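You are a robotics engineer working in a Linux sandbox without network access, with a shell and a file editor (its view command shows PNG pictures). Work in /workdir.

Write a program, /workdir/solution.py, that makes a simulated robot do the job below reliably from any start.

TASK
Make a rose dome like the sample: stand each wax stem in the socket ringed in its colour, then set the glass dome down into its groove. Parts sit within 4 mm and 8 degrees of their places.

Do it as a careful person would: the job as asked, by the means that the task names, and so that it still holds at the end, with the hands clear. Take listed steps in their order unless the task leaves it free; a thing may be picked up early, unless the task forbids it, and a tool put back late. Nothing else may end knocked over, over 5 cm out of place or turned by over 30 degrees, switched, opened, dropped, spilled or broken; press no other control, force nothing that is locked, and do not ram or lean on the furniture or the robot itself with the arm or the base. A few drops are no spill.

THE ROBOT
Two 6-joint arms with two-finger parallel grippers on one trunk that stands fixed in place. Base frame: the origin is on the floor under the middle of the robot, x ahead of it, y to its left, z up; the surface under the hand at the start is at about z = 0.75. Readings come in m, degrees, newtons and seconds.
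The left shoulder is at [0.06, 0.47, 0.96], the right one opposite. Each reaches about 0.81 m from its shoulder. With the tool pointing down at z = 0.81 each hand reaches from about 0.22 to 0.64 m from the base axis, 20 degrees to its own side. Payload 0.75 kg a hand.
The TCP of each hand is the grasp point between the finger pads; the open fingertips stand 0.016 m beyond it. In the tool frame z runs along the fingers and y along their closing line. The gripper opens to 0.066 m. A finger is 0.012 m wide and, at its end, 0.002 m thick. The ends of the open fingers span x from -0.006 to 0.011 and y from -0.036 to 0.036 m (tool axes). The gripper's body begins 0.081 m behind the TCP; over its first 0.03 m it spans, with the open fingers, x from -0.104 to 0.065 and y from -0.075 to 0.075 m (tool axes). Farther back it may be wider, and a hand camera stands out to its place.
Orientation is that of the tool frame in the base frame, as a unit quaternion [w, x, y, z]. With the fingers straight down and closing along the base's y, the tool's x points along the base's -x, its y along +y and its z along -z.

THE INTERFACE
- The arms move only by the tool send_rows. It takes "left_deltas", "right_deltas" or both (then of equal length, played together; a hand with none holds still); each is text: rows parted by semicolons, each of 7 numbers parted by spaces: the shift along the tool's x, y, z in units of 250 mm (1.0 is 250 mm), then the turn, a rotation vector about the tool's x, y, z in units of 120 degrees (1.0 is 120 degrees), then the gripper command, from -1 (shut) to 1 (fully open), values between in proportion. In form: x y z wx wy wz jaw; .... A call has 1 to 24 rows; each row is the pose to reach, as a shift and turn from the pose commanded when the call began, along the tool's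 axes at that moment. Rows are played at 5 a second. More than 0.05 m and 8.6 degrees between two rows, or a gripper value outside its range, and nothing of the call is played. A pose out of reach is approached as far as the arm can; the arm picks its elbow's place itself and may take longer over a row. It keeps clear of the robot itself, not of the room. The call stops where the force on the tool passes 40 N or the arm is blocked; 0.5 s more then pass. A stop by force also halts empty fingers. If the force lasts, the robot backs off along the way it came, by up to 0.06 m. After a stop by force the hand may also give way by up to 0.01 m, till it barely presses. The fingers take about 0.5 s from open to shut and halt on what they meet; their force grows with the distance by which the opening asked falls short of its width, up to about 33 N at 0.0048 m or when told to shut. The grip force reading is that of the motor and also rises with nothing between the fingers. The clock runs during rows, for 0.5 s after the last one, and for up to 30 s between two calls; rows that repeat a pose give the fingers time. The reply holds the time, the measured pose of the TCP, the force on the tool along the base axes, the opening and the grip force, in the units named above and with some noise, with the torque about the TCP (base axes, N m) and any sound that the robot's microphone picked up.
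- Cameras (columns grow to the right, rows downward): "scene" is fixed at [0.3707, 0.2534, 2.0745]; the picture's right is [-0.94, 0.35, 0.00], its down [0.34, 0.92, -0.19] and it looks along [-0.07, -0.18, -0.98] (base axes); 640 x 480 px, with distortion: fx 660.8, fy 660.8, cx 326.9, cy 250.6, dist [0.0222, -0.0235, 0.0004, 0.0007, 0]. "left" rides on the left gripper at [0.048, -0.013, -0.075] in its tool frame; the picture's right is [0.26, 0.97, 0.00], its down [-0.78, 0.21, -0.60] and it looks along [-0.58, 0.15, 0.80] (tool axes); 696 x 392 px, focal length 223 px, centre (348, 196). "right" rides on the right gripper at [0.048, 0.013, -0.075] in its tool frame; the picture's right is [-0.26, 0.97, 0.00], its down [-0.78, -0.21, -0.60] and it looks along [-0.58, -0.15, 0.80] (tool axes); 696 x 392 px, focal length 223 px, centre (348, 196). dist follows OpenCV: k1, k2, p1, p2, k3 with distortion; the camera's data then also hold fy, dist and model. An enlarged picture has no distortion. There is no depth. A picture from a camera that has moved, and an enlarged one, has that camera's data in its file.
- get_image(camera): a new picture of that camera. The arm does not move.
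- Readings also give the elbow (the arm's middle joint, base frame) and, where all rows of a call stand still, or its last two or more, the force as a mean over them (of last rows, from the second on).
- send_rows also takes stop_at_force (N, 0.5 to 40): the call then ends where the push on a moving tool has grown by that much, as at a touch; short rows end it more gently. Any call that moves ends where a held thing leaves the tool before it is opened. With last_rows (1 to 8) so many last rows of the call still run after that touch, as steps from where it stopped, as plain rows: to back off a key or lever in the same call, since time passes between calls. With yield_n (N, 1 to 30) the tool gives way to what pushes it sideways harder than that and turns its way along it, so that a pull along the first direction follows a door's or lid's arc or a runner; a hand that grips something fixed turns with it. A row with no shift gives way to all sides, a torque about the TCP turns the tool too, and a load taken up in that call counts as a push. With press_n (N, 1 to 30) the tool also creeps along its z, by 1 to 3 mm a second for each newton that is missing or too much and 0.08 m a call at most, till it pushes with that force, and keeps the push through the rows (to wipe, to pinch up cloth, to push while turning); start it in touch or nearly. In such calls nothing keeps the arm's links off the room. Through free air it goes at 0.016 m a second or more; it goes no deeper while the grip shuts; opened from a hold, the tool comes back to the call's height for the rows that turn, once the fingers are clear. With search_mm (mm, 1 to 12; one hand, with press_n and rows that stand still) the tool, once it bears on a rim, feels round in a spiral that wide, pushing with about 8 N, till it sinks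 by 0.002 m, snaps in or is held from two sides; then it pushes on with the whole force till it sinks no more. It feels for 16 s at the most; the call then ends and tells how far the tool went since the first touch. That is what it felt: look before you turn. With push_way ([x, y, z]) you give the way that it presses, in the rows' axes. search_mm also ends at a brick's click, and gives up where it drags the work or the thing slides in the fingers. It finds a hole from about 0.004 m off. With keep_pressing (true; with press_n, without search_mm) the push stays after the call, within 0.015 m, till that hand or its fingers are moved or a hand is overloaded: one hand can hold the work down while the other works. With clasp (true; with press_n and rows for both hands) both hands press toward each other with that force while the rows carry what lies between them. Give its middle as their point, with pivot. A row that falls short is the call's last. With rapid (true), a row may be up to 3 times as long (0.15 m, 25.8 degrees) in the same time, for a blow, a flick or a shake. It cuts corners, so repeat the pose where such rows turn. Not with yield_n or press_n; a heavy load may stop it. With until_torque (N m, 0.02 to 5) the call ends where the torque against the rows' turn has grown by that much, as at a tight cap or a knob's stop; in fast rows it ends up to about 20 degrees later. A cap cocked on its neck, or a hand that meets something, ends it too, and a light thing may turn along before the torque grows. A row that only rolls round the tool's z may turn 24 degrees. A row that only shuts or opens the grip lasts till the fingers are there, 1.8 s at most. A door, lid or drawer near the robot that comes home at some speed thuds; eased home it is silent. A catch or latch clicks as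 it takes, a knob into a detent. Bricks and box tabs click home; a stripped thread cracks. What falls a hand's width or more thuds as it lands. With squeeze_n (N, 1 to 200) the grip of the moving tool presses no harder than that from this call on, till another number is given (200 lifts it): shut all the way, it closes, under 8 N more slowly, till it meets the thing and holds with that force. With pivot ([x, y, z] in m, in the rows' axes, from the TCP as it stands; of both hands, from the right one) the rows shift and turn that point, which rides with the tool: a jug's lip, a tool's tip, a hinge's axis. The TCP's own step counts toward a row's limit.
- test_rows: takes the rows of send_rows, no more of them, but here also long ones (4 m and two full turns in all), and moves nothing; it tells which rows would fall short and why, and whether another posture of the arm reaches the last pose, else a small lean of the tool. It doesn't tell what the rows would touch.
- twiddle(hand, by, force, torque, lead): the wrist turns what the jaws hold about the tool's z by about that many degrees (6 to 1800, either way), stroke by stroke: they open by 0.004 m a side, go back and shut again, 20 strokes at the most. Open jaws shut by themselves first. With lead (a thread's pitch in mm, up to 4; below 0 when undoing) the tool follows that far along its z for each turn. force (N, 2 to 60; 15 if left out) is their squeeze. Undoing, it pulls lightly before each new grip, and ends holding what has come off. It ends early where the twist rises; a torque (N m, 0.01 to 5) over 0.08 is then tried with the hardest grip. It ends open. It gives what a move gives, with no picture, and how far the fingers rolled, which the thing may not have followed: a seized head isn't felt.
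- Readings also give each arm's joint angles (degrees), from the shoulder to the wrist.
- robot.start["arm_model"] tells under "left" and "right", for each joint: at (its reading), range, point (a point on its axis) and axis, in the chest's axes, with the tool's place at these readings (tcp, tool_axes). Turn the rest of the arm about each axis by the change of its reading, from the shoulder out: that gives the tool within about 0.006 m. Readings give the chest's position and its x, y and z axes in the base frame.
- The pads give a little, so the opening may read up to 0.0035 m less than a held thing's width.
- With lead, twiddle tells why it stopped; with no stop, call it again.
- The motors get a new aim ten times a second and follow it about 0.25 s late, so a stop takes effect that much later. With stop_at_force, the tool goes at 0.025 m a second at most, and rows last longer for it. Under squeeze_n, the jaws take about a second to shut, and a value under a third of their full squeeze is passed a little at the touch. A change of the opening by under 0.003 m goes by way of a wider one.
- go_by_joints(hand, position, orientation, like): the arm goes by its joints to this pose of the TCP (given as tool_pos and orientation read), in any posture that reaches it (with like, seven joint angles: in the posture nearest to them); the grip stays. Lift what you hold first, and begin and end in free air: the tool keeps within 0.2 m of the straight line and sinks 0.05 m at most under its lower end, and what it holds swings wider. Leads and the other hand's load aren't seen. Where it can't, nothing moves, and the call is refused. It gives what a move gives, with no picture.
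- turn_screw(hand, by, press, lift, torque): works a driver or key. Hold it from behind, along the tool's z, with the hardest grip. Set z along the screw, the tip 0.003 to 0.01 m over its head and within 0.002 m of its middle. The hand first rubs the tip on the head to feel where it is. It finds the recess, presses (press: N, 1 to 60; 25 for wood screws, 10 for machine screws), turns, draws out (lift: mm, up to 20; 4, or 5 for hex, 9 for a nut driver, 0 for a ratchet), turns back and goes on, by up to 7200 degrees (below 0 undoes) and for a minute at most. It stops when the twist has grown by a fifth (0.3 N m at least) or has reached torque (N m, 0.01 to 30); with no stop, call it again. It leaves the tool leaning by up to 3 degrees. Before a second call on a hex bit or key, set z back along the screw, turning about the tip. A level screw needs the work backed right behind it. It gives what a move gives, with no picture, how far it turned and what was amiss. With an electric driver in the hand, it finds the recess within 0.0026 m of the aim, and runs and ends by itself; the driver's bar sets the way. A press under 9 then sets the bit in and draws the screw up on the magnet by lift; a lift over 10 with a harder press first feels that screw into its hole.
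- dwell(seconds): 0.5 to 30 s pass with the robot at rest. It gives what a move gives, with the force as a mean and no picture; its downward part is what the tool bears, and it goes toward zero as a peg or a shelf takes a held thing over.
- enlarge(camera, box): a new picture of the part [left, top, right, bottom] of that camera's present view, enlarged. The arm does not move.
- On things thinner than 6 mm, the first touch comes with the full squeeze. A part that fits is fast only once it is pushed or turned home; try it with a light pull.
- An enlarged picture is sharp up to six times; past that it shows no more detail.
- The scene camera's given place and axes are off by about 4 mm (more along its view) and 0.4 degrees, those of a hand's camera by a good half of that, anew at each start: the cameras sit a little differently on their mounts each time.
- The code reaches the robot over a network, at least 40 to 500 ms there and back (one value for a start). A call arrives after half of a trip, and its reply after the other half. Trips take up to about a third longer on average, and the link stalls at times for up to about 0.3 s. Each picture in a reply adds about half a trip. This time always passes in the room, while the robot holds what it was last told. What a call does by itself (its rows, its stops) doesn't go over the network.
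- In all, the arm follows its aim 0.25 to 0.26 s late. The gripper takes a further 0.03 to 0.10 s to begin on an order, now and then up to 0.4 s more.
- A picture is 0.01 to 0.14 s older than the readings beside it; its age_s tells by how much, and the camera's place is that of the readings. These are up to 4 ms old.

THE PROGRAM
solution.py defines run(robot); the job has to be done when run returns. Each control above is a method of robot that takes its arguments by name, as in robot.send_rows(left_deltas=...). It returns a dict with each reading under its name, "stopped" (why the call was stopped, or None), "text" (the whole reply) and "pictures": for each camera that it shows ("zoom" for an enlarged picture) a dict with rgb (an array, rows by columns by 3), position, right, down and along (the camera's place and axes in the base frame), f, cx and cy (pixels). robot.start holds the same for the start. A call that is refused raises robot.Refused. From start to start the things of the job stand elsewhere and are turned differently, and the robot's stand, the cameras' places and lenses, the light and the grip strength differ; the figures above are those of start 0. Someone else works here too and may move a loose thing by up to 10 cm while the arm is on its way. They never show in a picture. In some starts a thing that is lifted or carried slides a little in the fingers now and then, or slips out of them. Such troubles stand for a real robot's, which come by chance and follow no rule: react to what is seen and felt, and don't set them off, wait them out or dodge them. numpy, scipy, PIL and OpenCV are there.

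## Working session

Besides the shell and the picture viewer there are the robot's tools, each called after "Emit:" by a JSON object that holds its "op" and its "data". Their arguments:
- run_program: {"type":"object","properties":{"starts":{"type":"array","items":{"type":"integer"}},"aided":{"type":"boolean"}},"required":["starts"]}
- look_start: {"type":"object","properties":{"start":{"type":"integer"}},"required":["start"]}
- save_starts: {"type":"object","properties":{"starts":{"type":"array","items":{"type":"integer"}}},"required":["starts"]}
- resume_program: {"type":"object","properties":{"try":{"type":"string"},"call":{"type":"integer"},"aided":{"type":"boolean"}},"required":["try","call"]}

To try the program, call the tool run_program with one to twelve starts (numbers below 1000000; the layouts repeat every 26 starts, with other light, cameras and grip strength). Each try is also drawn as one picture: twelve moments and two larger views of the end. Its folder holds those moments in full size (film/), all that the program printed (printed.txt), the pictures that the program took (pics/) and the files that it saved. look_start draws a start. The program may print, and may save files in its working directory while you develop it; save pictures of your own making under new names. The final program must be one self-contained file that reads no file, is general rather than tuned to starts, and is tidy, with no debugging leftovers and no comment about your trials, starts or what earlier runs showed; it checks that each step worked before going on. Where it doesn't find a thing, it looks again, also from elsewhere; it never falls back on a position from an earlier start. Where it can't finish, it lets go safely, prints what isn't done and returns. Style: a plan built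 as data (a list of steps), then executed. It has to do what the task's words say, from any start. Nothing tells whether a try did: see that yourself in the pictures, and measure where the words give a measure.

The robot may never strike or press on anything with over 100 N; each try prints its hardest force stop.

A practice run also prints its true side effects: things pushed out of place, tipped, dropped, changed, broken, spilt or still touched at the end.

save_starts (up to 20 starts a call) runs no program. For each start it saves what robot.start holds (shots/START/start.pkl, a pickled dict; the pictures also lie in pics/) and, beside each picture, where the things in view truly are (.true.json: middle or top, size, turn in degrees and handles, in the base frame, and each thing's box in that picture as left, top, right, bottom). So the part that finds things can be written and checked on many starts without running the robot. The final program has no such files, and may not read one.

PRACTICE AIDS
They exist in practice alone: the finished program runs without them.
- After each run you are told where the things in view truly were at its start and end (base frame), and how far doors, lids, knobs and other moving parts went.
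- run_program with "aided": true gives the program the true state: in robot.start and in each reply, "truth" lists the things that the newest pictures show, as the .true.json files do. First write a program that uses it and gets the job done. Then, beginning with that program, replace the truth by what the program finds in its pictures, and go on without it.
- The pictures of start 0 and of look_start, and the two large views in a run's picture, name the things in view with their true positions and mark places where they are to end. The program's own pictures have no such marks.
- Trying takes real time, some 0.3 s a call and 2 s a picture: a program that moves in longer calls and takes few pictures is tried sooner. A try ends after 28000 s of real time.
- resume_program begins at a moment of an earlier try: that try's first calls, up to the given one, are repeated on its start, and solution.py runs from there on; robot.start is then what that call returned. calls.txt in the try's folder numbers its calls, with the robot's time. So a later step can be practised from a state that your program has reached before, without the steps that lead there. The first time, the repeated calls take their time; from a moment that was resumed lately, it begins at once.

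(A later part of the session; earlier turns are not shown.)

```bash
cd /workdir; cat src/10_geometry.py src/20_arm.py src/30_view.py
```

```text
"""Builds a rose dome: stands six wax stems in their sockets and sets the glass dome over them.

The arms are first calibrated on the plinth's coloured rings. Every part is then located
in several pictures before it is gripped, located again in the fingers, steered into
its place by sight and checked there. Units are metres and radians.
"""
import itertools
from contextlib import suppress
from copy import copy
from dataclasses import dataclass, replace
from functools import cache

import cv2
import numpy as np
from scipy.spatial.distance import cdist
from scipy.spatial.transform import Rotation

rad, deg, norm = np.radians, np.degrees, np.linalg.norm

TABLE = 0.75
UP = np.array([0.0, 0.0, 1.0])
LEVEL = np.array([1.0, 1.0, 0.0])


class Setback(Exception):
    """An action did not have the effect it should have had."""


# ---------------------------------------------------------------- geometry

def unit(v):
    return v / np.maximum(norm(v, axis=-1, keepdims=True), 1e-12)


def angle_between(a, b):
    return np.arccos(np.clip(np.sum(unit(a) * unit(b), axis=-1), -1, 1))


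def across(vector, ray):
    """The part of a vector that is square to a ray."""
    return vector - unit(ray) * (vector @ unit(ray))


def heading(angle):
    return np.stack([np.cos(angle), np.sin(angle), np.zeros_like(angle)], axis=-1)


def direction(bearing, rise):
    return heading(bearing) * np.cos(rise)[..., None] + UP * np.sin(rise)[..., None]


def rot_y(angle):
    c, s = np.cos(angle), np.sin(angle)
    return np.array([[c, 0, s], [0, 1.0, 0], [-s, 0, c]])


def rot_z(angle):
    c, s = np.cos(angle), np.sin(angle)
    return np.array([[c, -s, 0], [s, c, 0], [0, 0, 1.0]])


def rot(vector):
    return cv2.Rodrigues(np.array(vector, float))[0]


def rotvec(matrix):
    return Rotation.from_matrix(matrix).as_rotvec()


def swing(a, b):
    """The smallest rotation that takes direction a to direction b."""
    return rot(unit(np.cross(a, b)) * angle_between(a, b))


def axes_from(z, toward_x):
    """Rotations with the given z axes and their x axes as near to `toward_x` as can be."""
    y = unit(np.cross(z, toward_x))
    return np.stack([np.cross(y, z), y, np.broadcast_to(z, y.shape)], axis=-1)


def pose(rotation=np.eye(3), position=(0, 0, 0)):
    """A 4 x 4 transform, or a stack of them."""
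    rotation, position = np.asarray(rotation), np.asarray(position)
    out = np.zeros(np.broadcast_shapes(rotation.shape[:-2], position.shape[:-1]) + (4, 4))
    out[..., :3, :3], out[..., :3, 3], out[..., 3, 3] = rotation, position, 1
    return out


def inverse(frame):
    return np.linalg.inv(frame)


def apply(frame, points):
    """Points (n x 3) carried by a transform, or by each of a stack."""
    return points @ np.swapaxes(frame[..., :3, :3], -1, -2) + frame[..., None, :3, 3]


def shifted(frame, shift):
    return pose(frame[..., :3, :3], frame[..., :3, 3] + shift)


def turned_about(point, rotation):
    return pose(rotation, point - rotation @ point)


def blend(a, b, share):
    """The pose a share of the way from a to b."""
    turn = rot(rotvec(a[:3, :3].T @ b[:3, :3]) * share)
    return pose(a[:3, :3] @ turn, a[:3, 3] + (b[:3, 3] - a[:3, 3]) * share)


def circle(radius, height, count):
    return radius * heading(np.arange(count) * 2 * np.pi / count) + height * UP


def grid(*values):
    """Every combination of the values, one to a row."""
    return np.array(list(itertools.product(*values)), float)


def ramp(x, zero, one):
    return np.clip((x - zero) / (one - zero), 0, 1)


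# ---------------------------------------------------------------- arms

UPPER_ARM = np.array([0.05955, 0.0, 0.3])
FOREARM = 0.3
WRIST_TO_TCP = 0.1998
JOINT_LOW = rad([-175, -104, 2, -175, -105, -175])
JOINT_HIGH = rad([175, 70, 165, 175, 126, 175])
FULL_OPENING = 0.066
HAND_LENS = (222.8, 348.0, 196.0, (696, 392))

# Expected size of each error that calibration finds: joint zeros, camera shift and
# turn, base shift and turn.
ERROR_SIZE = np.array([rad(2.5)] * 6 + [0.003] * 3 + [rad(0.3)] * 3
                      + [0.012, 0.012, 0.003] + [rad(0.3), rad(0.3), rad(0.6)])


def finger_section(depth, opening, counts=(2, 2)):
    """Points over the cross-section of the finger at +y, some depth behind its end."""
    return grid(np.linspace(-0.0049 - min(0.4 * depth, 0.03), 0.005 + min(0.29 * depth, 0.021), counts[0]),
                opening / 2 + np.linspace(0.1 * depth - 0.0003, 0.0012 + min(0.47 * depth, 0.0265),
                                          counts[1]), [-depth])


def finger_solids(opening):
    corners = np.vstack([finger_section(depth, opening) for depth in (0, 0.056, 0.072)])
    return [corners, corners * [1, -1, 1]]


def balls(points, radius):
    """Spheres, as rows of x, y, z and radius."""
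    return np.concatenate([points, np.broadcast_to(radius, points.shape[:-1])[..., None]], axis=-1)


def carry(frames, spheres):
    """Spheres carried by a transform, or by each of a stack."""
    return balls(apply(frames, spheres[:, :3]), spheres[:, 3])


def hand_balls(opening):
    """Spheres that cover a hand, in its tip frame."""
    def box(*spans):
        return grid(*(np.linspace(low, high, (high - low) // 25 + 2) / 1000 for low, high in spans))

    finger = np.vstack([balls(finger_section(depth, opening, (3 + (depth > 0.02), 2)), 0.07 * depth)
                        for depth in (0, 0.005, 0.011, 0.018, 0.026, 0.036, 0.047, 0.06, 0.075)])
    body = np.vstack([box((-36, 22), (-71, 71), (-111, -91)), box((-115, -50), (-18, 18), (-149, -112)),
                      box((40, 56), (-21, 21), (-105, -89))])
    wrist = np.outer([-0.13, -0.16, -0.19, -0.215], UP)
    return np.vstack([finger, finger * [1, -1, 1, 1], balls(body, 0.011), balls(wrist, 0.045)])


class Arm:
    """One arm. Its `tip` frame has the tool's axes and lies midway between the fingers' ends.
    `held` is the part in the fingers, in that frame, and `taken_at` the tip pose that took it;
    `claimed` lists tip poses still to come."""

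    def __init__(self, robot, name):
        self.robot, self.name = robot, name
        self.side = side = 1 if name == "right" else -1
        start = robot.start
        self.shoulder = np.round(np.add(start["chest position"],
                                        start["arm_model"][name]["point"][1]), 3)
        axes = [[-0.2566 * side, 0.9665, 0], [-0.7752, -0.2058 * side, -0.5973],
                [-0.5773, -0.1532 * side, 0.802]]
        self.mount = pose(rot(rotvec(np.transpose(axes))), [0.0477, 0.0127 * side, -0.0747])
        self.tip_mount = pose(position=[0.0039, 0, 0.016])
        self.errors = np.zeros(len(ERROR_SIZE))
        self.jaw = start[name + "_opening"]
        self.held = self.taken_at = None
        self.claimed = []
        self.read(start)
        self.command = self.links(self.q)[0]

    # Kinematics

    def links(self, q):
        """The nominal tool pose, and a point on and the direction of each joint's axis."""
        turret = rot_z(self.side * q[0])
        elbow = self.shoulder + turret @ rot_y(q[1]) @ UPPER_ARM
        forearm = turret @ rot_y(q[1] + q[2])
        wrist = elbow + FOREARM * forearm[:, 2]
        rolled = forearm @ rot_z(self.side * q[3])
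        tool = rolled @ rot_y(q[4]) @ rot_z(self.side * q[5])
        points = np.array([self.shoulder, self.shoulder, elbow, wrist, wrist, wrist])
        axes = np.array([self.side * UP, turret[:, 1], turret[:, 1], self.side * forearm[:, 2],
                         rolled[:, 1], self.side * tool[:, 2]])
        return pose(tool, wrist + WRIST_TO_TCP * tool[:, 2]), points, axes

    def gravity(self, q):
        """The torque that the weight of the arm and its load puts on each joint."""
        tool, points, axes = self.links(q)
        shoulder, elbow, wrist = points[1:4]
        mass = np.array([0, 0.8, 0.32, 0.41, 0.12, 0.6, self.held.mass if self.held else 0])
        centre = np.array([shoulder, 0.3 * shoulder + 0.7 * elbow, 0.65 * elbow + 0.35 * wrist,
                           0.16 * elbow + 0.84 * wrist, wrist + 0.045 * tool[:3, 2],
                           tool[:3] @ [-0.012, 0, -0.095, 1], tool[:3, 3]])
        carried = np.triu(np.ones((6, 7))) * mass
        lever = carried @ centre - carried.sum(1)[:, None] * points
        return 9.81 * (lever[:, 0] * axes[:, 1] - lever[:, 1] * axes[:, 0])

    def friction(self, q):
        """Middle and half width of the band, about its command, in which each joint can rest."""
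        torque = self.gravity(q)
        sag = torque * [0, 0.158, 0.125, 0.8, 0.3, 0]
        band = np.array([0.09, 0.15, 0.27, 0.08, 0.13, 0.03]) + abs(torque) * [0, 0.083, 0, 0, 0, 0]
        return rad(sag), rad(band)

    def base(self, errors):
        return shifted(turned_about(self.shoulder, rot(errors[15:18])), errors[12:15])

    def tool_at(self, q, errors):
        return self.base(errors) @ self.links(q + errors[:6])[0]

    def camera_mount(self, errors):
        return pose(rot(errors[9:12]) @ self.mount[:3, :3], self.mount[:3, 3] + errors[6:9])

    def tip_at(self, q):
        return self.tool_at(q, self.errors) @ self.tip_mount

    @property
    def tip(self):
        return self.tip_at(self.q)

    @property
    def carried(self):
        """The held part, in the base frame."""
        return replace(self.held, frame=self.tip @ self.held.frame)

    @property
    def holds_well(self):
        return abs(self.opening - self.held.gauge) < self.held.gauge / 4 + 0.0011

    @property
    def eye(self):
        """The camera's pose in the tip frame."""
        return inverse(self.tip_mount) @ self.camera_mount(self.errors)

    def postures(self, tips, errors=None):
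        """For a stack of tip poses, the joint angles with the wrist bent either way
        (n x 2 x 6); NaN where out of reach."""
        errors = self.errors if errors is None else errors
        tools = inverse(self.base(errors)) @ tips @ inverse(self.tip_mount)
        wrist = tools[:, :3, 3] - WRIST_TO_TCP * tools[:, :3, 2] - self.shoulder
        upper, crank = norm(UPPER_ARM), np.arctan2(UPPER_ARM[0], UPPER_ARM[2])
        span = norm(wrist, axis=1)
        span = np.where((span < upper + FOREARM - 1e-4) & (span > 0.15), span, np.nan)
        bearing = np.arctan2(wrist[:, 1], wrist[:, 0])
        dip = np.arctan2(norm(wrist[:, :2], axis=1), wrist[:, 2])
        lift = dip - np.arccos((upper**2 + span**2 - FOREARM**2) / (2 * upper * span)) - crank
        pitch = dip + np.arccos((FOREARM**2 + span**2 - upper**2) / (2 * FOREARM * span))
        along = heading(bearing) * np.sin(pitch)[:, None] + UP * np.cos(pitch)[:, None]
        hinge = heading(bearing + np.pi / 2)
        m = np.stack([np.cross(hinge, along), hinge, along], axis=1) @ tools[:, :3, :3]
        q = np.stack([np.stack([self.side * bearing, lift, pitch - lift,
                                self.side * np.arctan2(way * m[:, 1, 2], way * m[:, 0, 2]),
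                                way * np.arccos(np.clip(m[:, 2, 2], -1, 1)),
                                self.side * np.arctan2(way * m[:, 2, 1], -way * m[:, 2, 0])], axis=1)
                      for way in (1, -1)], axis=1) - errors[:6]
        inside = np.all((q > JOINT_LOW + rad(3)) & (q < JOINT_HIGH - rad(3)), axis=2)
        return np.where(inside[..., None], q, np.nan)

    def joints_for(self, tip, near, errors=None):
        """The joint readings nearest to `near` that give this tip pose."""
        options = [q for q in self.postures(tip[None], errors)[0] if np.isfinite(q[0])]
        if not options:
            raise Setback(f"the {self.name} arm cannot reach a pose")
        return min(options, key=lambda q: norm(q - near))

    def body(self, tips, opening=None):
        """For a stack of tip poses, spheres that cover the arm and the hand: as it is, with
        its load, or else empty and opened so far."""
        hand = hand_balls(self.opening if opening is None else opening)
        if self.held and opening is None:
            hand = np.vstack([hand, self.held.balls])
        wrist = tips[:, :3, 3] - (WRIST_TO_TCP + self.tip_mount[2, 3]) * tips[:, :3, 2]
        span = wrist - self.shoulder
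        bend = np.sqrt(np.maximum(FOREARM**2 - np.sum(span**2, axis=1, keepdims=True) / 4, 0))
        elbow = self.shoulder + span / 2 + bend * unit(np.cross(np.cross(span, UP), span))
        limbs = np.concatenate([np.linspace(wrist, elbow, 8, axis=1)[:, 1:],
                                np.linspace(elbow, self.shoulder, 6, axis=1)[:, 1:4]], axis=1)
        return np.concatenate([carry(tips, hand), balls(limbs, 0.058)], axis=1)

    def calibrate(self, sightings, plinth):
        """Fits the arm's errors to (joint readings, plinth pose as the camera saw it) pairs, and
        tells by how much each sighting is then missed."""
        def misses(x):
            errors, rows = x * ERROR_SIZE, []
            for q, seen in sightings:
                expected = inverse(self.tool_at(q, errors) @ self.camera_mount(errors)) @ plinth
                turn = cv2.Rodrigues(expected[:3, :3] @ seen[:3, :3].T)[0].ravel()
                rows += [(expected - seen)[:3, 3] / [0.00025, 0.00025, 0.0004], turn / rad([0.15, 0.15, 0.07])]
            return np.concatenate(rows)

        x, gaps = solve(misses, len(ERROR_SIZE), rounds=10)
        self.errors = x * ERROR_SIZE
        return 0.00025 * norm(gaps.reshape(-1, 6)[:, :3], axis=1)

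    # Motion

    def read(self, reply):
        """Takes over the readings, sharpening the joint angles with the finer positions."""
        q = rad(np.delete(reply[self.name + "_joint angles"], 2))
        tool, points, axes = self.links(q)
        at_tool = np.cross(axes, tool[:3, 3] - points).T
        at_elbow = np.cross(axes, points[2] - points).T * [1, 1, 0, 0, 0, 0]
        slopes = np.vstack([at_tool / 1e-4, at_elbow / 2.5e-4, np.eye(6) / rad(0.04)])
        gaps = np.concatenate([(reply[self.name + "_tool_pos"] - tool[:3, 3]) / 1e-4,
                               (reply[self.name + "_elbow"] - points[2]) / 2.5e-4, np.zeros(6)])
        self.q = q + np.linalg.lstsq(slopes, gaps, rcond=None)[0]
        self.opening = reply[self.name + "_opening"]

    def play(self, commands, jaws=None):
        """Sends commanded tool poses as rows."""
        jaws = [self.jaw] * len(commands) if jaws is None else jaws
        for first in range(0, len(commands), 24):
            origin, rows = inverse(self.command), []
            for self.command, self.jaw in zip(commands[first:first + 24], jaws[first:]):
                step = origin @ self.command
                row = [*step[:3, 3] / 0.25, *rotvec(step[:3, :3]) / rad(120),
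                       np.clip(2 * self.jaw / FULL_OPENING - 1, -1, 1)]
                rows.append(" ".join(f"{x:.6f}" for x in row))
            try:
                reply = self.robot.send_rows(**{self.name + "_deltas": "; ".join(rows)})
            except self.robot.Refused as refusal:
                self.command = inverse(origin)
                raise Setback(f"the {self.name} arm would not move: {refusal}") from None
< truncated lines 351-367 >
...ce(self.q, q, 7)[1:])
        self.swing_to((self.q + q) / 2)
        return self.swing_to(q)

    def go_by_joints(self, aim):
        command = self.links(aim)[0]
        x, y, z, w = Rotation.from_matrix(command[:3, :3]).as_quat().tolist()
        reply = self.robot.go_by_joints(hand=self.name, position=command[:3, 3].tolist(),
                                        orientation=[w, x, y, z], like=np.insert(deg(aim), 2, 0).tolist())
        self.command = command
        self.take_reply(reply)

    def rest(self):
        self.read(self.robot.dwell(seconds=0.5))

    def follow(self, path):
        """Runs through joint angles, leading each moving joint by its friction."""
        commands, last, before = [], self.command, self.q
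        travel = np.sum(np.abs(np.diff([self.q, *path], axis=0)), axis=0)
        for q in path:
            sag, band = self.friction(q)
            lead = np.sign(q - before) * ramp(travel, rad(0.01), rad(0.03))
            command = self.links(q - sag + lead * band)[0]
            step = inverse(last) @ command
            parts = int(max(norm(step[:3, 3]) / 0.045, norm(rotvec(step[:3, :3])) / rad(8))) + 1
            commands += [blend(last, command, (k + 1) / parts) for k in range(parts)]
            last, before = command, q
        self.play(commands)

    def glide(self, target, speed=0.06):
        """Moves the tip along a straight line, easing in and out."""
        origin = self.tip
        way = max(norm(target[:3, 3] - origin[:3, 3]),
                  0.1 * norm(rotvec(origin[:3, :3].T @ target[:3, :3])))
        count = int(np.ceil(5 * way / speed)) + 2
        path = [self.q]
        for share in np.sin(np.linspace(0, np.pi / 2, count + 1)[1:]) ** 1.5:
            path.append(self.joints_for(blend(origin, target, share), path[-1]))
            if np.max(abs(path[-1] - path[-2])) > rad(40):
                raise Setback(f"the {self.name} wrist would have to flip")
        self.follow(path[1:])

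    def settle(self, target, tolerance, rounds=3):
        """Takes up what friction has left of a move."""
        for _ in range(rounds):
            if norm((self.tip - target)[:3, 3] * [1, 1, 0.6]) < tolerance:
                return
            sag, band = self.friction(self.q)
            aim = self.joints_for(self.command @ self.tip_mount, self.q, 0 * self.errors)
            gap = 0.8 * (self.joints_for(target, self.q) - self.q)
            slack = np.maximum(0.8 * band - np.sign(gap) * (aim + sag - self.q), 0)
            command = self.links(aim + gap + np.sign(gap) * slack * ramp(abs(gap), rad(0.01), rad(0.05)))[0]
            self.play([blend(self.command, command, 0.7), command, command])

    def relax(self):
        """Stops pressing on whatever the hand or its load touches."""
        self.play([self.links(self.q - self.friction(self.q)[0])[0]] * 2)

    def set_jaw(self, width, rows=1):
        self.play([self.command] * rows, np.linspace(self.jaw, width, rows + 1)[1:])


# ---------------------------------------------------------------- pictures

class View:
    """A picture with its camera's pose. `field(name)` tells, from 0 to 1, how much each
    pixel looks like that material."""

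    def __init__(self, rgb, camera, f, cx, cy):
        self.rgb, self.camera, self.f, self.centre = rgb, camera, f, np.array([cx, cy]) - 0.5
        self.seen = np.ones(rgb.shape[:2], np.float32)
        self.fields = {}

    @property
    def origin(self):
        return self.camera[:3, 3]

    def project(self, points, camera=None):
        camera = self.camera if camera is None else camera
        local = (points - camera[:3, 3]) @ camera[:3, :3]
        return self.centre + self.f * local[..., :2] / np.maximum(local[..., 2:], 1e-3)

    def rays(self, pixels):
        flat = (np.asarray(pixels, float) - self.centre) / self.f
        return unit(flat @ self.camera[:3, :2].T + self.camera[:3, 2])

    def on_level(self, pixels, height):
        rays = self.rays(pixels)
        return self.origin + rays * ((height - self.origin[2]) / rays[..., 2])[..., None]

    def scale(self, point):
        """Pixels per metre at a point."""
        return self.f / max((point - self.origin) @ self.camera[:3, 2], 0.02)

    def around(self, pixel, half):
        """The square part of this view around a pixel."""
        left, top = np.maximum(np.round(pixel).astype(int) - half, 0)
        return View(self.rgb[top:top + 2 * half, left:left + 2 * half], self.camera, self.f,
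                    *(self.centre + 0.5 - [left, top]))

    def field(self, name, blur=0.0):
        key = name, round(blur, 1)
        if key not in self.fields:
            self.fields[key] = (cv2.GaussianBlur(self.field(name), (0, 0), key[1]) if key[1]
                                else self.material(name).astype(np.float32))
        return self.fields[key]

    def material(self, name):
        image = cv2.GaussianBlur(self.rgb, (0, 0), 0.7)
        light = image.max(axis=2)
        red, green, blue = np.moveaxis(np.log(image + 8), 2, 0)
        rg, gb = red - green, green - blue
        return {
            "green": lambda: ramp(rg, -0.02, -0.17) * ramp(gb, 0.05, 0.2) * ramp(light, 8, 18),
            "red": lambda: ramp(rg, 0.55, 0.85) * ramp(gb, 0.9, 0.6),
            "yellow": lambda: (ramp(gb, 0.55, 0.8) * ramp(rg, 0.6, 0.45) * ramp(rg, -0.05, 0.05)
                               * ramp(light, 50, 90)),
            "pink": lambda: (ramp(rg, 0.15, 0.3) * ramp(gb, 0.1, 0.0) * ramp(rg, 1.0, 0.8)
                             * ramp(light, 70, 120)),
            "gold": lambda: ramp(gb, 0.5, 0.9) * ramp(rg, 0.0, 0.1),
            "brass": lambda: ramp(gb, 0.05, 0.5),
            "wood": lambda: ramp(gb, 0.15, 0.3) * ramp(rg, 0.05, 0.12) * ramp(light, 90, 120),
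            "brown": lambda: ramp(rg + gb, 0.05, 0.22) * ramp(rg, 0, 0.07) * ramp(light, 160, 120),
            "shade": lambda: -red,
            "glass": lambda: -blue,
        }[name]()

    def hide(self, pieces, margin=2):
        """Marks what lies behind these convex solids as not seen."""
        for corners in pieces:
            if np.min((corners - self.origin) @ self.camera[:3, 2]) > 0.005:
                hull = cv2.convexHull(np.round(self.project(corners)).astype(np.int32))
                cv2.fillConvexPoly(self.seen, hull, 0)
                cv2.polylines(self.seen, [hull], True, 0, 2 * margin + 1)

    def hiding(self, parts, margin=4):
        """A copy of the view in which these parts are hidden."""
        view = copy(self)
        view.seen = self.seen.copy()
        view.hide([solid for part in parts for solid in part.solids], margin)
        return view

    def find_edges(self, name, pixels, outward, reach, walls):
        """Along each outward normal, where the material ends, and how clearly. A wall of glass
        shows as two faint steps, `walls` pixels apart, of which the outer may go either way."""
        steps = np.arange(-reach - 3, reach + 3.01, 0.5)
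        track = pixels[:, None] + outward[:, None] * steps[:, None]
        kernel = -np.arange(-6, 7) * np.exp(-np.arange(-6, 7) ** 2 / 18)
        kernel = (kernel / kernel[:6].sum()).astype(np.float32)
        drop = cv2.filter2D(sample(self.field(name), track), -1, kernel[None])
        if walls.any():
            inner = sample(self.field(name), track - (walls[:, None] * outward)[:, None])
            inner = cv2.filter2D(inner, -1, kernel[None])
            faint = cv2.dilate(np.maximum(abs(drop), abs(inner)), np.ones((1, 15), np.uint8)) < 0.5
            drop = faint * (0.12 * np.tanh(np.maximum(drop, -0.5 * drop) / 0.15) + 0.15 * np.tanh(inner / 0.15))
        drop *= cv2.erode(sample(self.seen, track), np.ones((1, 11), np.uint8))
        drop, steps = drop[:, 5:-5], steps[5:-5]
        best = np.argmax((drop * (1 - 0.3 * (steps / reach) ** 2))[:, 1:-1], axis=1) + 1
        before, peak, after = (drop[np.arange(len(best)), best + k] for k in (-1, 0, 1))
        fine = np.clip(0.5 * (before - after) / np.minimum(before - 2 * peak + after, -1e-6), -1, 1)
        return pixels + outward * (steps[best] + 0.5 * fine)[:, None], peak


def sample(image, pixels):
    """Bilinear values of an image; zero outside it."""
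    flat = pixels.reshape(-1, 2).astype(np.float32)
    grid = np.resize(flat, (len(flat) // 1024 + 1, 1024, 2))
    return cv2.remap(image, grid, None, cv2.INTER_LINEAR).ravel()[:len(flat)].reshape(pixels.shape[:-1])


def outline(view, corners, spacing):
    """Points along the outline of a convex solid in a view, and their outward normals there."""
    pixels = view.project(corners)
    order = cv2.convexHull(pixels.astype(np.float32), returnPoints=False).ravel()
    ends = np.roll(order, -1)
    sides = pixels[ends] - pixels[order]
    run = np.concatenate([[0], np.cumsum(norm(sides, axis=1))])
    at = np.linspace(0, run[-1], int(np.clip(run[-1] / spacing, 16, 400)), endpoint=False)
    side = np.searchsorted(run, at, side="right") - 1
    share = ((at - run[side]) / (run[side + 1] - run[side]))[:, None]
    points = corners[order[side]] * (1 - share) + corners[ends[side]] * share
    normals = unit(sides[side][:, ::-1] * [1, -1])
    return points, normals * np.sign(np.sum((view.project(points) - pixels.mean(0)) * normals))


def best_shift(view, marks, reach):
    """The shift in the picture, within `reach` pixels, that best lays weighted marks on their
    materials; marks are (material, pixels, weight)."""
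    reach = int(reach)
    total = np.zeros((2 * reach + 1, 2 * reach + 1), np.float32)
    for name, pixels, weight in marks:
        padded = np.pad(view.field(name, 1.5), 2 * reach + 1)
        for u, v in np.round(pixels).astype(int) + reach + 1:
            window = padded[max(v, 0):max(v + 2 * reach + 1, 0), max(u, 0):max(u + 2 * reach + 1, 0)]
            if window.shape == total.shape:
                total += weight / len(pixels) * window
    row, column = np.unravel_index(np.argmax(total), total.shape)
    return np.array([column, row]) - reach, total[row, column]


def solve(residuals, count, rounds=6):
    """Robust least squares over unknowns that each have a unit Gaussian prior. Gives the
    unknowns and the residuals."""
    x = np.zeros(count)
    for index in range(rounds):
        gap = residuals(x)
        if index % 2 == 0:
            slopes = np.stack([(residuals(x + 1e-4 * e) - gap) / 1e-4 for e in np.eye(count)], axis=1)
        width = max(1.5, 2 * np.median(abs(gap))) if len(gap) else 1
        weighted = slopes.T / (1 + (gap / width) ** 2)
        stiffness = weighted @ slopes + np.eye(count)
        x = x - np.linalg.solve(stiffness, weighted @ gap + x)
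    return x, residuals(x)


class Eyes:
    """Takes pictures, balances their colours and gives them their calibrated poses."""

    def __init__(self, robot, arms):
        self.robot, self.arms = robot, arms
        picture = robot.start["pictures"]["scene"]
        axes = np.stack([picture["right"], picture["down"], picture["along"]], axis=1)
        self.scene_pose = pose(rot(rotvec(axes)), picture["position"])
        self.scene_lens = picture["f"], picture["cx"], picture["cy"], picture["rgb"].shape[1::-1]
        self.whites = {name: [] for name in ("scene", *arms)}

    def pose_and_lens(self, name):
        if name == "scene":
            return self.scene_pose, self.scene_lens
        return self.arms[name].tip @ self.arms[name].eye, HAND_LENS

    def balance(self, name, view):
        """Scales a view's colours so that the table top is a light grey."""
        rows, columns = np.nonzero(view.seen[::4, ::4])
        ahead = view.on_level(4 * np.stack([columns, rows], axis=1), TABLE)[:, 0] > 0.33
        pixels = view.rgb[4 * rows[ahead], 4 * columns[ahead]]
        light = pixels.max(axis=1)
        pale = pixels[(pixels.min(axis=1) > 0.72 * light) & (light > 110)]
        gain = 1.0
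        if len(pale) > 1000:
            gain = 200 / np.median(pale[:, 1])
            pale = pale[pale.max(axis=1) < 250]
        if len(pale) > 1000:
            self.whites[name].append(np.median(pale / pale[:, 1:2], axis=0))
        view.rgb *= gain / np.median(self.whites[name] or [np.ones(3)], axis=0)

    def crop(self, name, box):
        """An enlarged view of a box in a camera's picture."""
        picture = self.robot.enlarge(camera=name, box=[int(round(x)) for x in box])["pictures"]["zoom"]
        view = View(picture["rgb"].astype(np.float32), self.pose_and_lens(name)[0],
                    picture["f"], picture["cx"], picture["cy"])
        for arm in self.arms.values():
            view.hide([apply(arm.tip, piece) for piece in finger_solids(arm.opening)])
        self.balance(name, view)
        return view

    def look(self, name, points, margin):
        """The closest view that holds these points with a margin around them."""
        self.arms[name].rest()
        camera, (f, cx, cy, size) = self.pose_and_lens(name)
        local = apply(inverse(camera), np.atleast_2d(points))
        depth = np.maximum(local[:, 2:], 0.02)
        pixels, pad = [cx, cy] + f * local[:, :2] / depth, f * margin / depth
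        low, high = np.clip([(pixels - pad).min(0), (pixels + pad).max(0)], 0, size)
        half = np.clip(np.max((high - low) / size), 1 / 6, 1) * np.array(size) / 2
        middle = np.clip((low + high) / 2, half, size - half)
        return self.crop(name, [*(middle - half), *(middle + half)])

    def tiles(self, name):
        """The whole picture of a camera as four enlarged views."""
        for arm in self.arms.values():
            arm.rest()
        size = np.array(self.pose_and_lens(name)[1][3])
        return [self.crop(name, [*(size * corner), *(size * np.add(corner, 0.525))])
                for corner in itertools.product((0, 0.475), repeat=2)]


MAP_CORNER, MAP_SIZE, MAP_LEVEL = np.array([0.85, 0.65]), (1200, 720), TABLE + 0.008


def top_view(tiles):
    """Views taken from one place, joined into a view straight down with a millimetre to the pixel."""
    origin = tiles[0].origin
    camera = pose([[0, -1, 0], [-1, 0, 0], [0, 0, -1]], origin)
    centre = 1000 * (MAP_CORNER - origin[:2])[::-1]
    view = View(np.zeros(MAP_SIZE[::-1] + (3,), np.float32), camera,
                1000 * (origin[2] - MAP_LEVEL), *centre)
    view.seen[:] = 0
    ground = view.on_level(np.stack(np.meshgrid(*map(np.arange, MAP_SIZE)), axis=-1), MAP_LEVEL)
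    layers = []
    for tile in tiles:
        source = tile.project(ground).astype(np.float32)
        layers.append((cv2.remap(tile.seen, source, None, cv2.INTER_LINEAR) > 0.999,
                       cv2.remap(tile.rgb, source, None, cv2.INTER_LINEAR)))
    for covered, rgb in sorted(layers, key=lambda layer: -layer[0].sum()):
        shared, new = covered & (view.seen > 0), covered & (view.seen == 0)
        gain = np.median((view.rgb[shared] + 1) / (rgb[shared] + 1)) if shared.sum() > 200 else 1
        view.rgb[new], view.seen[new] = gain * rgb[new], 1
    return view
```

```bash
cd /workdir; sed -n 222,250p src/20_arm.py; cat src/40_parts.py src/50_survey.py
```

```text
                rows.append(" ".join(f"{x:.6f}" for x in row))
            try:
                reply = self.robot.send_rows(**{self.name + "_deltas": "; ".join(rows)})
            except self.robot.Refused as refusal:
                self.command = inverse(origin)
                raise Setback(f"the {self.name} arm would not move: {refusal}") from None
            self.take_reply(reply)

    def take_reply(self, reply):
        self.read(reply)
        if reply["stopped"]:
            self.command = self.links(self.q - self.friction(self.q)[0])[0]
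            raise Setback(f"the {self.name} arm was {reply['stopped']}")

    def swing_to(self, q):
        """A long move through free air, by the joints, in legs that bow little."""
        start, middle, end = (self.links(stop)[0][:3, 3] for stop in np.linspace(self.q, q, 3))
        if middle[2] > min(start[2], end[2]) - 0.02 and norm(middle - (start + end) / 2) < 0.08:
            sag, band = self.friction(q)
            with suppress(self.robot.Refused):
                return self.go_by_joints(q - sag + band * np.sign(q - self.q))
        if np.max(abs(q - self.q)) < rad(20):
            return self.follow(np.linspace(self.q, q, 7)[1:])
        self.swing_to((self.q + q) / 2)
        return self.swing_to(q)

    def go_by_joints(self, aim):
        command = self.links(aim)[0]
        x, y, z, w = Rotation.from_matrix(command[:3, :3]).as_quat().tolist()


# ---------------------------------------------------------------- parts

def lathe(profile, count=32):
    """The corners of a solid of revolution, from (radius, height) pairs in millimetres."""
    return np.vstack([circle(radius / 1000, height / 1000, count) for radius, height in profile])


@dataclass
class Piece:
    """A convex solid of one material. Between the heights in `span` its outline is true to
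    `rough`, and shows as a step of at least `clarity` in the material's field."""
    material: str
    corners: np.ndarray
    rough: float = 0.0002
    span: tuple = (-1.0, 1.0)
    clarity: float = 0.35
    wall: float = 0.0


def axis_frame(origin, axis):
    """A frame with its z along an axis and its y level."""
    return pose(axes_from(axis, UP + [1e-6, 0, 0]), origin)


# The plinth's frame lies in the middle of its top face, with x toward the red socket.
PLINTH_HEIGHT, PLINTH_RADIUS, GROOVE_DEPTH, SOCKET_DEPTH = 0.028, 0.058, 0.018, 0.018
SOCKETS = {name: (colour, radius * heading(rad(angle))) for name, colour, radius, angle in [
    ("red rose", "red", 0.020, 0), ("yellow rose", "yellow", 0.020, 120),
    ("pink rose", "pink", 0.020, 240), ("left sprig", "green", 0.027, 60),
    ("front sprig", "green", 0.027, 180), ("right sprig", "green", 0.027, 300)]}
RINGS = [Piece(colour, place + circle(0.0072, 0, 32)) for colour, place in SOCKETS.values()]
PLINTH_BODY = Piece("brown", lathe([(57.1, -25.65), (58, -10.85), (56.2, -8.95), (39, 0)], 72),
                    0.0003, span=(-1, -0.008))

# The dome's frame lies in the middle of its rim.
DOME_RADIUS, KNOB_HEIGHT = 0.047, 0.157
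GLASS = Piece("glass", lathe([(47, 0), *(47 * heading(rad(np.arange(0, 90, 12)))[:, :2] + [0, 93.7])], 64),
              0.0005, clarity=0.04, wall=0.0026)
KNOB = Piece("brass", lathe([(6, 149), (11.8, 151.3), (11.8, 163), (8.5, 165.8), (1, 167)]), 0.0005, span=(0.151, 1))

BLOCK_SIZE = np.array([0.17, 0.11, 0.025])
BLOCK = Piece("wood", BLOCK_SIZE * list(itertools.product((-0.5, 0.5), (-0.5, 0.5), (0, 1))), 0.001)

STALK_RADIUS = 0.002
STEM_LENGTH = {"green": 0.062, "yellow": 0.070, "pink": 0.092, "red": 0.114}
ROSE_HEAD = np.array([(4, -24.5), (7.5, -23), (10.5, -19), (13, -13), (15, -6), (9, 0)])
SPRIG_LEAVES = np.array([(3, 27), (7, 34), (10, 42), (10, 48), (4.5, 55), (1, 62)])
SPRIG_BUD = [(2.4, 44), (4.3, 50), (4.3, 55.5), (0.9, 62)]


def head_profile(colour):
    return SPRIG_LEAVES if colour == "green" else ROSE_HEAD + [0, 1000 * STEM_LENGTH[colour]]


def head_middle(colour):
    return STEM_LENGTH[colour] - (0.019 if colour == "green" else 0.011)


def bare_length(colour):
    return 0.026 if colour == "green" else STEM_LENGTH[colour] - 0.031


def lying_slope(colour):
    """How steeply a stem rises from foot to head when it lies on a level surface."""
    radius, height = head_profile(colour).T / 1000
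    return np.arctan(np.max((radius - STALK_RADIUS) / height))


@dataclass(eq=False)
class Part:
    """Something to be handled. Its frame lies at its foot, with z toward its top; its `gauge` is
    what the fingers' opening reads when they hold it."""
    frame: np.ndarray

    @property
    def foot(self):
        return self.frame[:3, 3]

    @property
    def axis(self):
        return self.frame[:3, 2]

    @property
    def is_lying(self):
        return self.axis[2] < 0.9

    @property
    def ends(self):
        return self.foot + np.outer([0, self.length], self.axis)

    @property
    def middle(self):
        return self.ends.mean(axis=0)


class Dome(Part):
    name, length, mass, gauge, pieces = "dome", 0.167, 0.35, 0.0233, [GLASS, KNOB]

    @property
    def knob(self):
        return self.foot + KNOB_HEIGHT * self.axis

    @property
    def solids(self):
        return [apply(self.frame, piece.corners) for piece in self.pieces]

    @property
    def balls(self):
        heights, radii = [*np.linspace(0.018, 0.094, 5), KNOB_HEIGHT], [0.051] * 5 + [0.016]
        return balls(self.foot + np.outer(heights, self.axis), radii)

    @property
    def hanging(self):
        """The dome as it would hang from where its knob is."""
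        return Dome(pose(position=self.knob - KNOB_HEIGHT * UP))

    def measure(self, views, shift, turn):
        """The fit of this part in some views, within about `shift` and `turn` of where it is."""
        moves = (grid(*[np.linspace(-2, 2, 25)] * 3) * shift) @ self.frame[:3, :3].T
        gold = sum(sample(view.field("gold", round(0.006 * view.scale(self.knob))), view.project(self.knob + moves))
                   for view in views)
        guesses = [self.frame @ turned_about(KNOB_HEIGHT * UP, rot_y(share * np.max(turn))) for share in (0, -1, 1)]
        fits = [fit_outline(views, self.pieces, shifted(guess, move), np.minimum(shift, 0.003),
                            np.minimum(turn, 0.04) * LEVEL, (0.008, 0.005, 0.003, 0.0015), pivot=KNOB_HEIGHT)
                for move in (0, moves[np.argmax(gold - 4 * norm(moves, axis=1))]) for guess in guesses]
        return max(fits, key=lambda fit: fit.strength)


@dataclass(eq=False)
class Stem(Part):
    colour: str
    mass, gauge = 0.0, 0.003

    @property
    def name(self):
        return self.colour + " stem"

    @property
    def is_rose(self):
        return self.colour != "green"

    @property
    def length(self):
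        return STEM_LENGTH[self.colour]

    @property
    def head(self):
        return self.foot + head_middle(self.colour) * self.axis

    @property
    def pieces(self):
        """The stalk and the head."""
        bare = bare_length(self.colour)
        stalk = Piece("green", lathe([(1.2, 0), (1.85, 1.5), (1.85, 1000 * bare + 10)], 16),
                      span=(-1, bare - 0.001))
        if not self.is_rose:
            return [stalk, Piece("green", lathe(SPRIG_BUD), 0.0003, span=(0.051, 1))]
        return [stalk, Piece(self.colour, lathe(head_profile(self.colour)), 0.0012, span=(bare + 0.01, 1))]

    @property
    def solids(self):
        return [apply(self.frame, corners)
                for corners in (self.pieces[0].corners, lathe(head_profile(self.colour) * [1.15, 1]))]

    @property
    def balls(self):
        radius, height = np.vstack([(2, 0), (2, 1000 * bare_length(self.colour)),
                                    head_profile(self.colour)]).T / 1000
        along = np.arange(0.002, self.length - 0.005, 0.003)
        size = np.minimum(0.93 * np.interp(along, height, radius), self.length + 0.005 - along)
        return balls(self.foot + np.outer(along, self.axis), size)

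    def measure(self, views, shift, turn):
        """The fit of this part in some views, within about `shift` and `turn` of where it is."""
        return fit_outline(views, self.pieces, search_stem(views, self, shift, turn), np.minimum(shift, 0.002),
                           np.minimum(turn, 0.04) * LEVEL, (0.002, 0.001), pivot=self.length / 2)


def stem_scores(view, colour, heads, axes, blur):
    """How well a stem, at each of these head places and directions, explains a view: up to 1
    for the head, and 1 for every 30 mm of stalk that shows as a thin green line."""
    def cover(material, marks):
        pixels = view.project(feet[:, None] + marks @ plane)
        return sample(view.field(material, blur), pixels), sample(view.seen, pixels)

    feet, sideways = heads - head_middle(colour) * axes, np.cross(axes, unit(heads - view.origin))
    plane = np.stack([axes, unit(sideways)], axis=1)
    flank = [0, STALK_RADIUS + 0.002 + blur]
    blur = np.round(blur * view.scale(heads.mean(axis=0)))

    stalk = np.outer(np.arange(0.001, bare_length(colour), 0.002), [1, 0])
    line, seen = cover("green", stalk)
    line = line - (cover("green", stalk + flank)[0] + cover("green", stalk - flank)[0]) / 2
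    score = np.sum((line - 0.12) * seen, axis=1) * norm(sideways, axis=1) * 0.002 / 0.03

    head = head_profile(colour)[1:5, ::-1] / 1000
    inner = np.vstack([head * [1, share] for share in (-0.55, 0, 0.55)])
    outer = np.vstack([(head + [0, 0.005]) * [1, side] for side in (-1, 1)]
                      + [[STEM_LENGTH[colour] + 0.005, 0]] * 2)
    for marks, weight in (inner, 1.0), (outer, -0.6):
        share, seen = cover(colour, marks)
        score += weight * np.mean(share * seen + 0.25 * (1 - seen), axis=1)
    return score


def search_stem(views, stem, shift, turn):
    """The stem's best frame near a guess, by a random search that narrows round by round."""
    random = np.random.default_rng(0)
    head, own_axes = stem.head, stem.frame[:3, :3]
    heads, axes = head[None], stem.axis[None]
    for share, blur in (1, 0.003), (0.45, 0.002), (0.2, 0.002), (0.1, 0.001), (0.04, 0.001):
        parents = random.integers(len(heads), size=1500)
        noise = share * random.normal(size=(2, 1500, 3)) * random.random((2, 1500, 1)) * 1.5
        heads = np.vstack([heads, heads[parents] + (shift * noise[0]) @ own_axes.T])
        axes = np.vstack([axes, unit(axes[parents] + np.cross((turn * noise[1]) @ own_axes.T, axes[parents]))])
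        scores = sum(stem_scores(view, stem.colour, heads, axes, blur) for view in views)
        strays = np.hstack([(heads - head) @ own_axes / shift, np.cross(stem.axis, axes) @ own_axes / turn])
        best = np.argsort(0.02 * np.sum(strays**2, axis=1) - scores)[:25]
        heads, axes = heads[best], axes[best]
    return pose(axes_from(axes[0], stem.frame[:3, 0]), heads[0] - head_middle(stem.colour) * axes[0])


@dataclass
class Fit:
    """A fitted frame. `support` is, for each view and piece, the share of the visible outline
    that was found; `strength` grows with how clear and close the edges are."""
    frame: np.ndarray
    support: np.ndarray
    strength: float


def match_outline(view, piece, frame, reach):
    """Rows of (point of the piece, edge found for it, normal / tolerance, clarity), and how
    many points were looked for."""
    scale = view.scale(apply(frame, piece.corners).mean(axis=0))
    points, normals = outline(view, apply(frame, piece.corners), max(3.0, 0.0012 * scale))
    pixels, points = view.project(points), apply(inverse(frame), points)
    wanted = ((points[:, 2] > piece.span[0]) & (points[:, 2] < piece.span[1])
              & (sample(view.seen, pixels) > 0.99))
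    edges, clarity = view.find_edges(piece.material, pixels, normals, max(2.5, round(reach * scale)),
                                     piece.wall * scale * (points[:, 2] > 0.001))
    rows = np.column_stack([points, edges, normals / np.hypot(0.7, piece.rough * scale), clarity / piece.clarity])
    return rows[wanted & (clarity > piece.clarity)], wanted.sum()


def fit_outline(views, pieces, guess, shift, turn, reaches=(0.003, 0.002, 0.0012), slack=0.0003, pivot=0.0):
    """Moves a frame, by about `shift` and `turn` in its own axes, until the pieces' outlines lie
    on the edges in the views. It turns about the height `pivot`; each view may be off by `slack`."""
    def moved(x):
        return guess @ shifted(turned_about(pivot * UP, rot(x[3:6] * turn)), x[:3] * shift)

    def misses(x, k, rows):
        offset = x[6 + 2 * k:8 + 2 * k] * slack * views[k].scale(guess[:3, 3])
        pixels = views[k].project(apply(moved(x), rows[:, :3])) + offset
        return np.sum((pixels - rows[:, 3:5]) * rows[:, 5:7], axis=1)

    x = np.zeros(6 + 2 * len(views))
    for reach in reaches:
        matches = [[match_outline(view, piece, moved(x), reach + piece.rough) for piece in pieces]
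                   for view in views]
        tables = [np.vstack([rows for rows, _ in match]) for match in matches]
        x, _ = solve(lambda x: np.concatenate(
            [misses(x, k, rows) for k, rows in enumerate(tables)]), len(x))
    support = [[np.sum(abs(misses(x, k, rows)) < 2) / max(count, 8) for rows, count in match]
               for k, match in enumerate(matches)]
    strength = sum(rows[:, 7] @ np.exp(-misses(x, k, rows) ** 2 / 2) / max(count, 8)
                   for k, match in enumerate(matches) for rows, count in match)
    return Fit(moved(x), np.array(support), strength)


def standing_stem(plinth, name):
    colour, place = SOCKETS[name]
    return Stem(plinth @ pose(position=place - SOCKET_DEPTH * UP), colour)


def seated_dome(plinth):
    return Dome(shifted(plinth, -GROOVE_DEPTH * UP))


def align_plinth(view, guess, planted, reach):
    """The plinth's frame, moved across the view by up to `reach` so that its body, the free rings
    and the heads of the planted stems lie on their colours, and a score for that."""
    def marks(material, points, weight):
        return material, view.project(apply(guess, points)), weight

    scale = view.scale(guess[:3, 3])
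    spots = [marks(colour, place + circle(0.0055, (name in planted) * (head_middle(colour) - SOCKET_DEPTH), 10),
                   1 / 6) for name, (colour, place) in SOCKETS.items()]
    shift, score = best_shift(view, spots + [marks("brown", circle(0.053, -0.009, 24), 0.5)], reach * scale)
    return shifted(guess, view.camera[:3, :2] @ shift / scale), score


def fit_plinth(view, guess, planted, reach, tilt):
    """The plinth's frame in a view, within about `reach` and `tilt` of a guess, and the share of
    its rings and rim that bear it out."""
    shift, turn = np.minimum(reach / 3, [0.01, 0.01, 0.002 + 0.1 * tilt]), np.array([tilt, tilt, 0.06])
    aligned, options = align_plinth(view, guess, planted, reach)[0], []
    for frame, first, reaches in [(guess, RINGS + [PLINTH_BODY], [0.002]), (guess, [PLINTH_BODY], [0.01, 0.005]),
                                  (aligned, RINGS, [0.005, 0.003]), (aligned, [PLINTH_BODY], [0.01, 0.005])]:
        clear = view.hiding([standing_stem(frame, name) for name in planted])
        frame = fit_outline([clear], first, frame, shift, turn, reaches, 0).frame
        fit = fit_outline([clear], RINGS + [PLINTH_BODY], frame, shift, turn, (reaches[-1], 0.002, 0.0015, 0.001), 0)
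        options.append((fit.frame, (fit.support[0, :-1].mean() + fit.support[0, -1]) / 2))
    return max(options, key=lambda option: option[1])


# ---------------------------------------------------------------- finding things in a top view

WORK_DEPTH = 0.365


def blobs(view, material, blur, least):
    """The pixels at which a blurred material peaks, strongest first."""
    field = cv2.GaussianBlur(view.field(material) * view.seen, (0, 0), blur)
    peaks = (field >= cv2.dilate(field, np.ones((15, 15), np.uint8))) & (field > least)
    rows, columns = np.nonzero(peaks)
    found = []
    for pixel in np.stack([columns, rows], axis=1)[np.argsort(-field[peaks])][:400]:
        if all(norm(pixel - other) > 2 * blur for other in found):
            found.append(pixel)
    return found


def find_plinth(top, planted):
    """The frame of the plinth whose rings are not under glass, or None."""
    brown = top.field("brown")
    offsets = np.hypot(*np.mgrid[-68:69, -68:69])
    inside, outside = (offsets > 40) & (offsets < 56), (offsets > 61) & (offsets < 68)
    top.fields["disc", 0] = cv2.filter2D(brown, -1, inside / inside.sum() - outside / outside.sum())
    options = [align_plinth(top.around(pixel, 80),
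                            pose(rot_z(turn), top.on_level(pixel, TABLE + PLINTH_HEIGHT)), planted, 0.01)
               for pixel in blobs(top, "disc", 2, 0.35)[:4] for turn in rad(np.arange(0, 360, 6))]
    frame, score = max(options, key=lambda option: option[1], default=(None, 0))
    if score < 0.7:
        return None
    clear = top.hiding([standing_stem(frame, name) for name in planted], 1)
    return fit_outline([clear], RINGS + [PLINTH_BODY], frame, 0.005 * LEVEL, 0.1 * UP, slack=0).frame


def find_table_edge(top, plinth):
    """The x of the table's near edge: the first long step down in brightness before the plinth."""
    column, row = top.project(plinth[:3, 3]).astype(int)
    shade, seen = (image[row:, max(column - 350, 0):column + 350]
                   for image in (top.field("shade"), top.seen))
    share = np.sum((shade[4:] - shade[:-4] > 0.15) * seen[4:], axis=1) / (seen[4:].sum(axis=1) + 1)
    return top.on_level([column, row + 4 + np.argmax(np.append(share, 1) > 0.55)], TABLE)[0]


def find_clutter(top, edge):
    """A line (y values, x values) behind the work strip, beyond which bulky things stand or
    nothing is seen."""
    front, back = top.project(np.outer([edge, edge + WORK_DEPTH], [1, 0, 0]) + TABLE * UP)[:, 1].astype(int)
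    light = cv2.morphologyEx(cv2.blur(top.rgb[..., 2] * top.seen, (5, 5)), cv2.MORPH_CLOSE, np.ones((27, 27)))
    taken = light[back::-1][:150] < 0.86 * np.median(light[back:front][top.seen[back:front] > 0])
    rows = back - np.argmax(np.pad(taken, ((0, 1), (0, 0)), constant_values=True), axis=0)
    x, y, _ = top.on_level(list(enumerate(rows))[::-5], TABLE).T
    return y, np.min(x + 1.5 * abs(y[:, None] - y), axis=1)


def find_domes(top):
    """The domes that stand or lie on the table, and those that stand on a plinth."""
    def dome_at(pixel, knob_height, axis=UP):
        guess = axis_frame(top.on_level(pixel, TABLE + knob_height) - KNOB_HEIGHT * axis, axis)
        return fit_outline([top], Dome.pieces, guess, 0.004 * (1 - abs(guess[2, :3])), 0.1 * abs(guess[2, :3]),
                           (0.007, 0.004, 0.002), pivot=KNOB_HEIGHT)

    loose, mounted, strays = [], [], []
    for pixel in blobs(top, "gold", 6, 0.4)[:8]:
        raised, plain = (dome_at(pixel, KNOB_HEIGHT + floor) for floor in (PLINTH_HEIGHT - GROOVE_DEPTH, 0))
        base = fit_outline([top], [PLINTH_BODY], shifted(raised.frame, GROOVE_DEPTH * UP),
                           0.004 * LEVEL, 0, (0.007, 0.004, 0.002))
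        if base.support[0, 0] > 0.35:
            mounted += [Dome(raised.frame)] * bool(raised.support.mean() > 0.45)
        elif plain.support.min() > 0.55:
            loose.append(Dome(plain.frame))
        else:
            strays.append(pixel)
    if strays and not loose:
        fit = max((dome_at(pixel, DOME_RADIUS, axis) for pixel in strays for axis in circle(1, 0, 36)),
                  key=lambda fit: fit.strength)
        loose += [Dome(fit.frame)] * bool(fit.support.min() > 0.55)
    return loose, mounted


def find_block(top):
    """The drying block's frame, or None."""
    wood = (top.field("wood") * top.seen > 0.4).astype(np.uint8)
    wood = cv2.morphologyEx(wood, cv2.MORPH_CLOSE, np.ones((9, 9), np.uint8))
    wood = cv2.morphologyEx(wood, cv2.MORPH_OPEN, cv2.getStructuringElement(cv2.MORPH_ELLIPSE, (41, 41)))
    for shape in cv2.findContours(wood, cv2.RETR_EXTERNAL, cv2.CHAIN_APPROX_SIMPLE)[0]:
        rim = top.on_level(shape[:, 0], TABLE + BLOCK_SIZE[2] / 2)
        (x, y), sides, turn = cv2.minAreaRect((1000 * rim[:, :2]).astype(np.float32))
        if np.allclose(np.sort(sides)[::-1] / 1000, BLOCK_SIZE[:2], atol=0.03):
            guess = pose(rot_z(rad(turn + 90 * (sides[1] > sides[0]))), [x / 1000, y / 1000, TABLE])
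            return fit_outline([top], [BLOCK], guess, 0.005 * LEVEL, 0.05 * UP, (0.008, 0.003)).frame
    return None


def find_stems(top, colour, count):
    """Up to `count` lying or leaning stems of a colour, the clearest first."""
    turns, rises = (grid.ravel() for grid in np.meshgrid(rad(np.arange(0, 360, 1.5)),
                                                         [lying_slope(colour), rad(30), rad(45)]))
    axes = heading(turns) * np.cos(rises)[:, None] + UP * np.sin(rises)[:, None]
    heights = TABLE + STALK_RADIUS + head_middle(colour) * axes[:, 2]
    options = []
    for pixel in blobs(top, colour, 5, 0.45 if colour == "green" else 0.25)[:8]:
        for nudge in itertools.product((-3, 0, 3), repeat=2):
            heads = top.on_level(pixel + nudge, heights)
            scores = stem_scores(top, colour, heads, axes, 0.001) * np.where(rises > rad(20), 0.8, 1)
            best = np.argmax(scores)
            options.append((scores[best], pixel, heads[best], axes[best]))
    found = []
    for score, pixel, head, axis in sorted(options, key=lambda option: -option[0]):
        taken = [top.project(np.linspace(*stem.ends, 20)) for stem in found]
        if score > 0.35 and all(norm(line - pixel, axis=1).min() > 9 for line in taken):
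            found.append(Stem(axis_frame(head - head_middle(colour) * axis, axis), colour))
    return found[:count]
```

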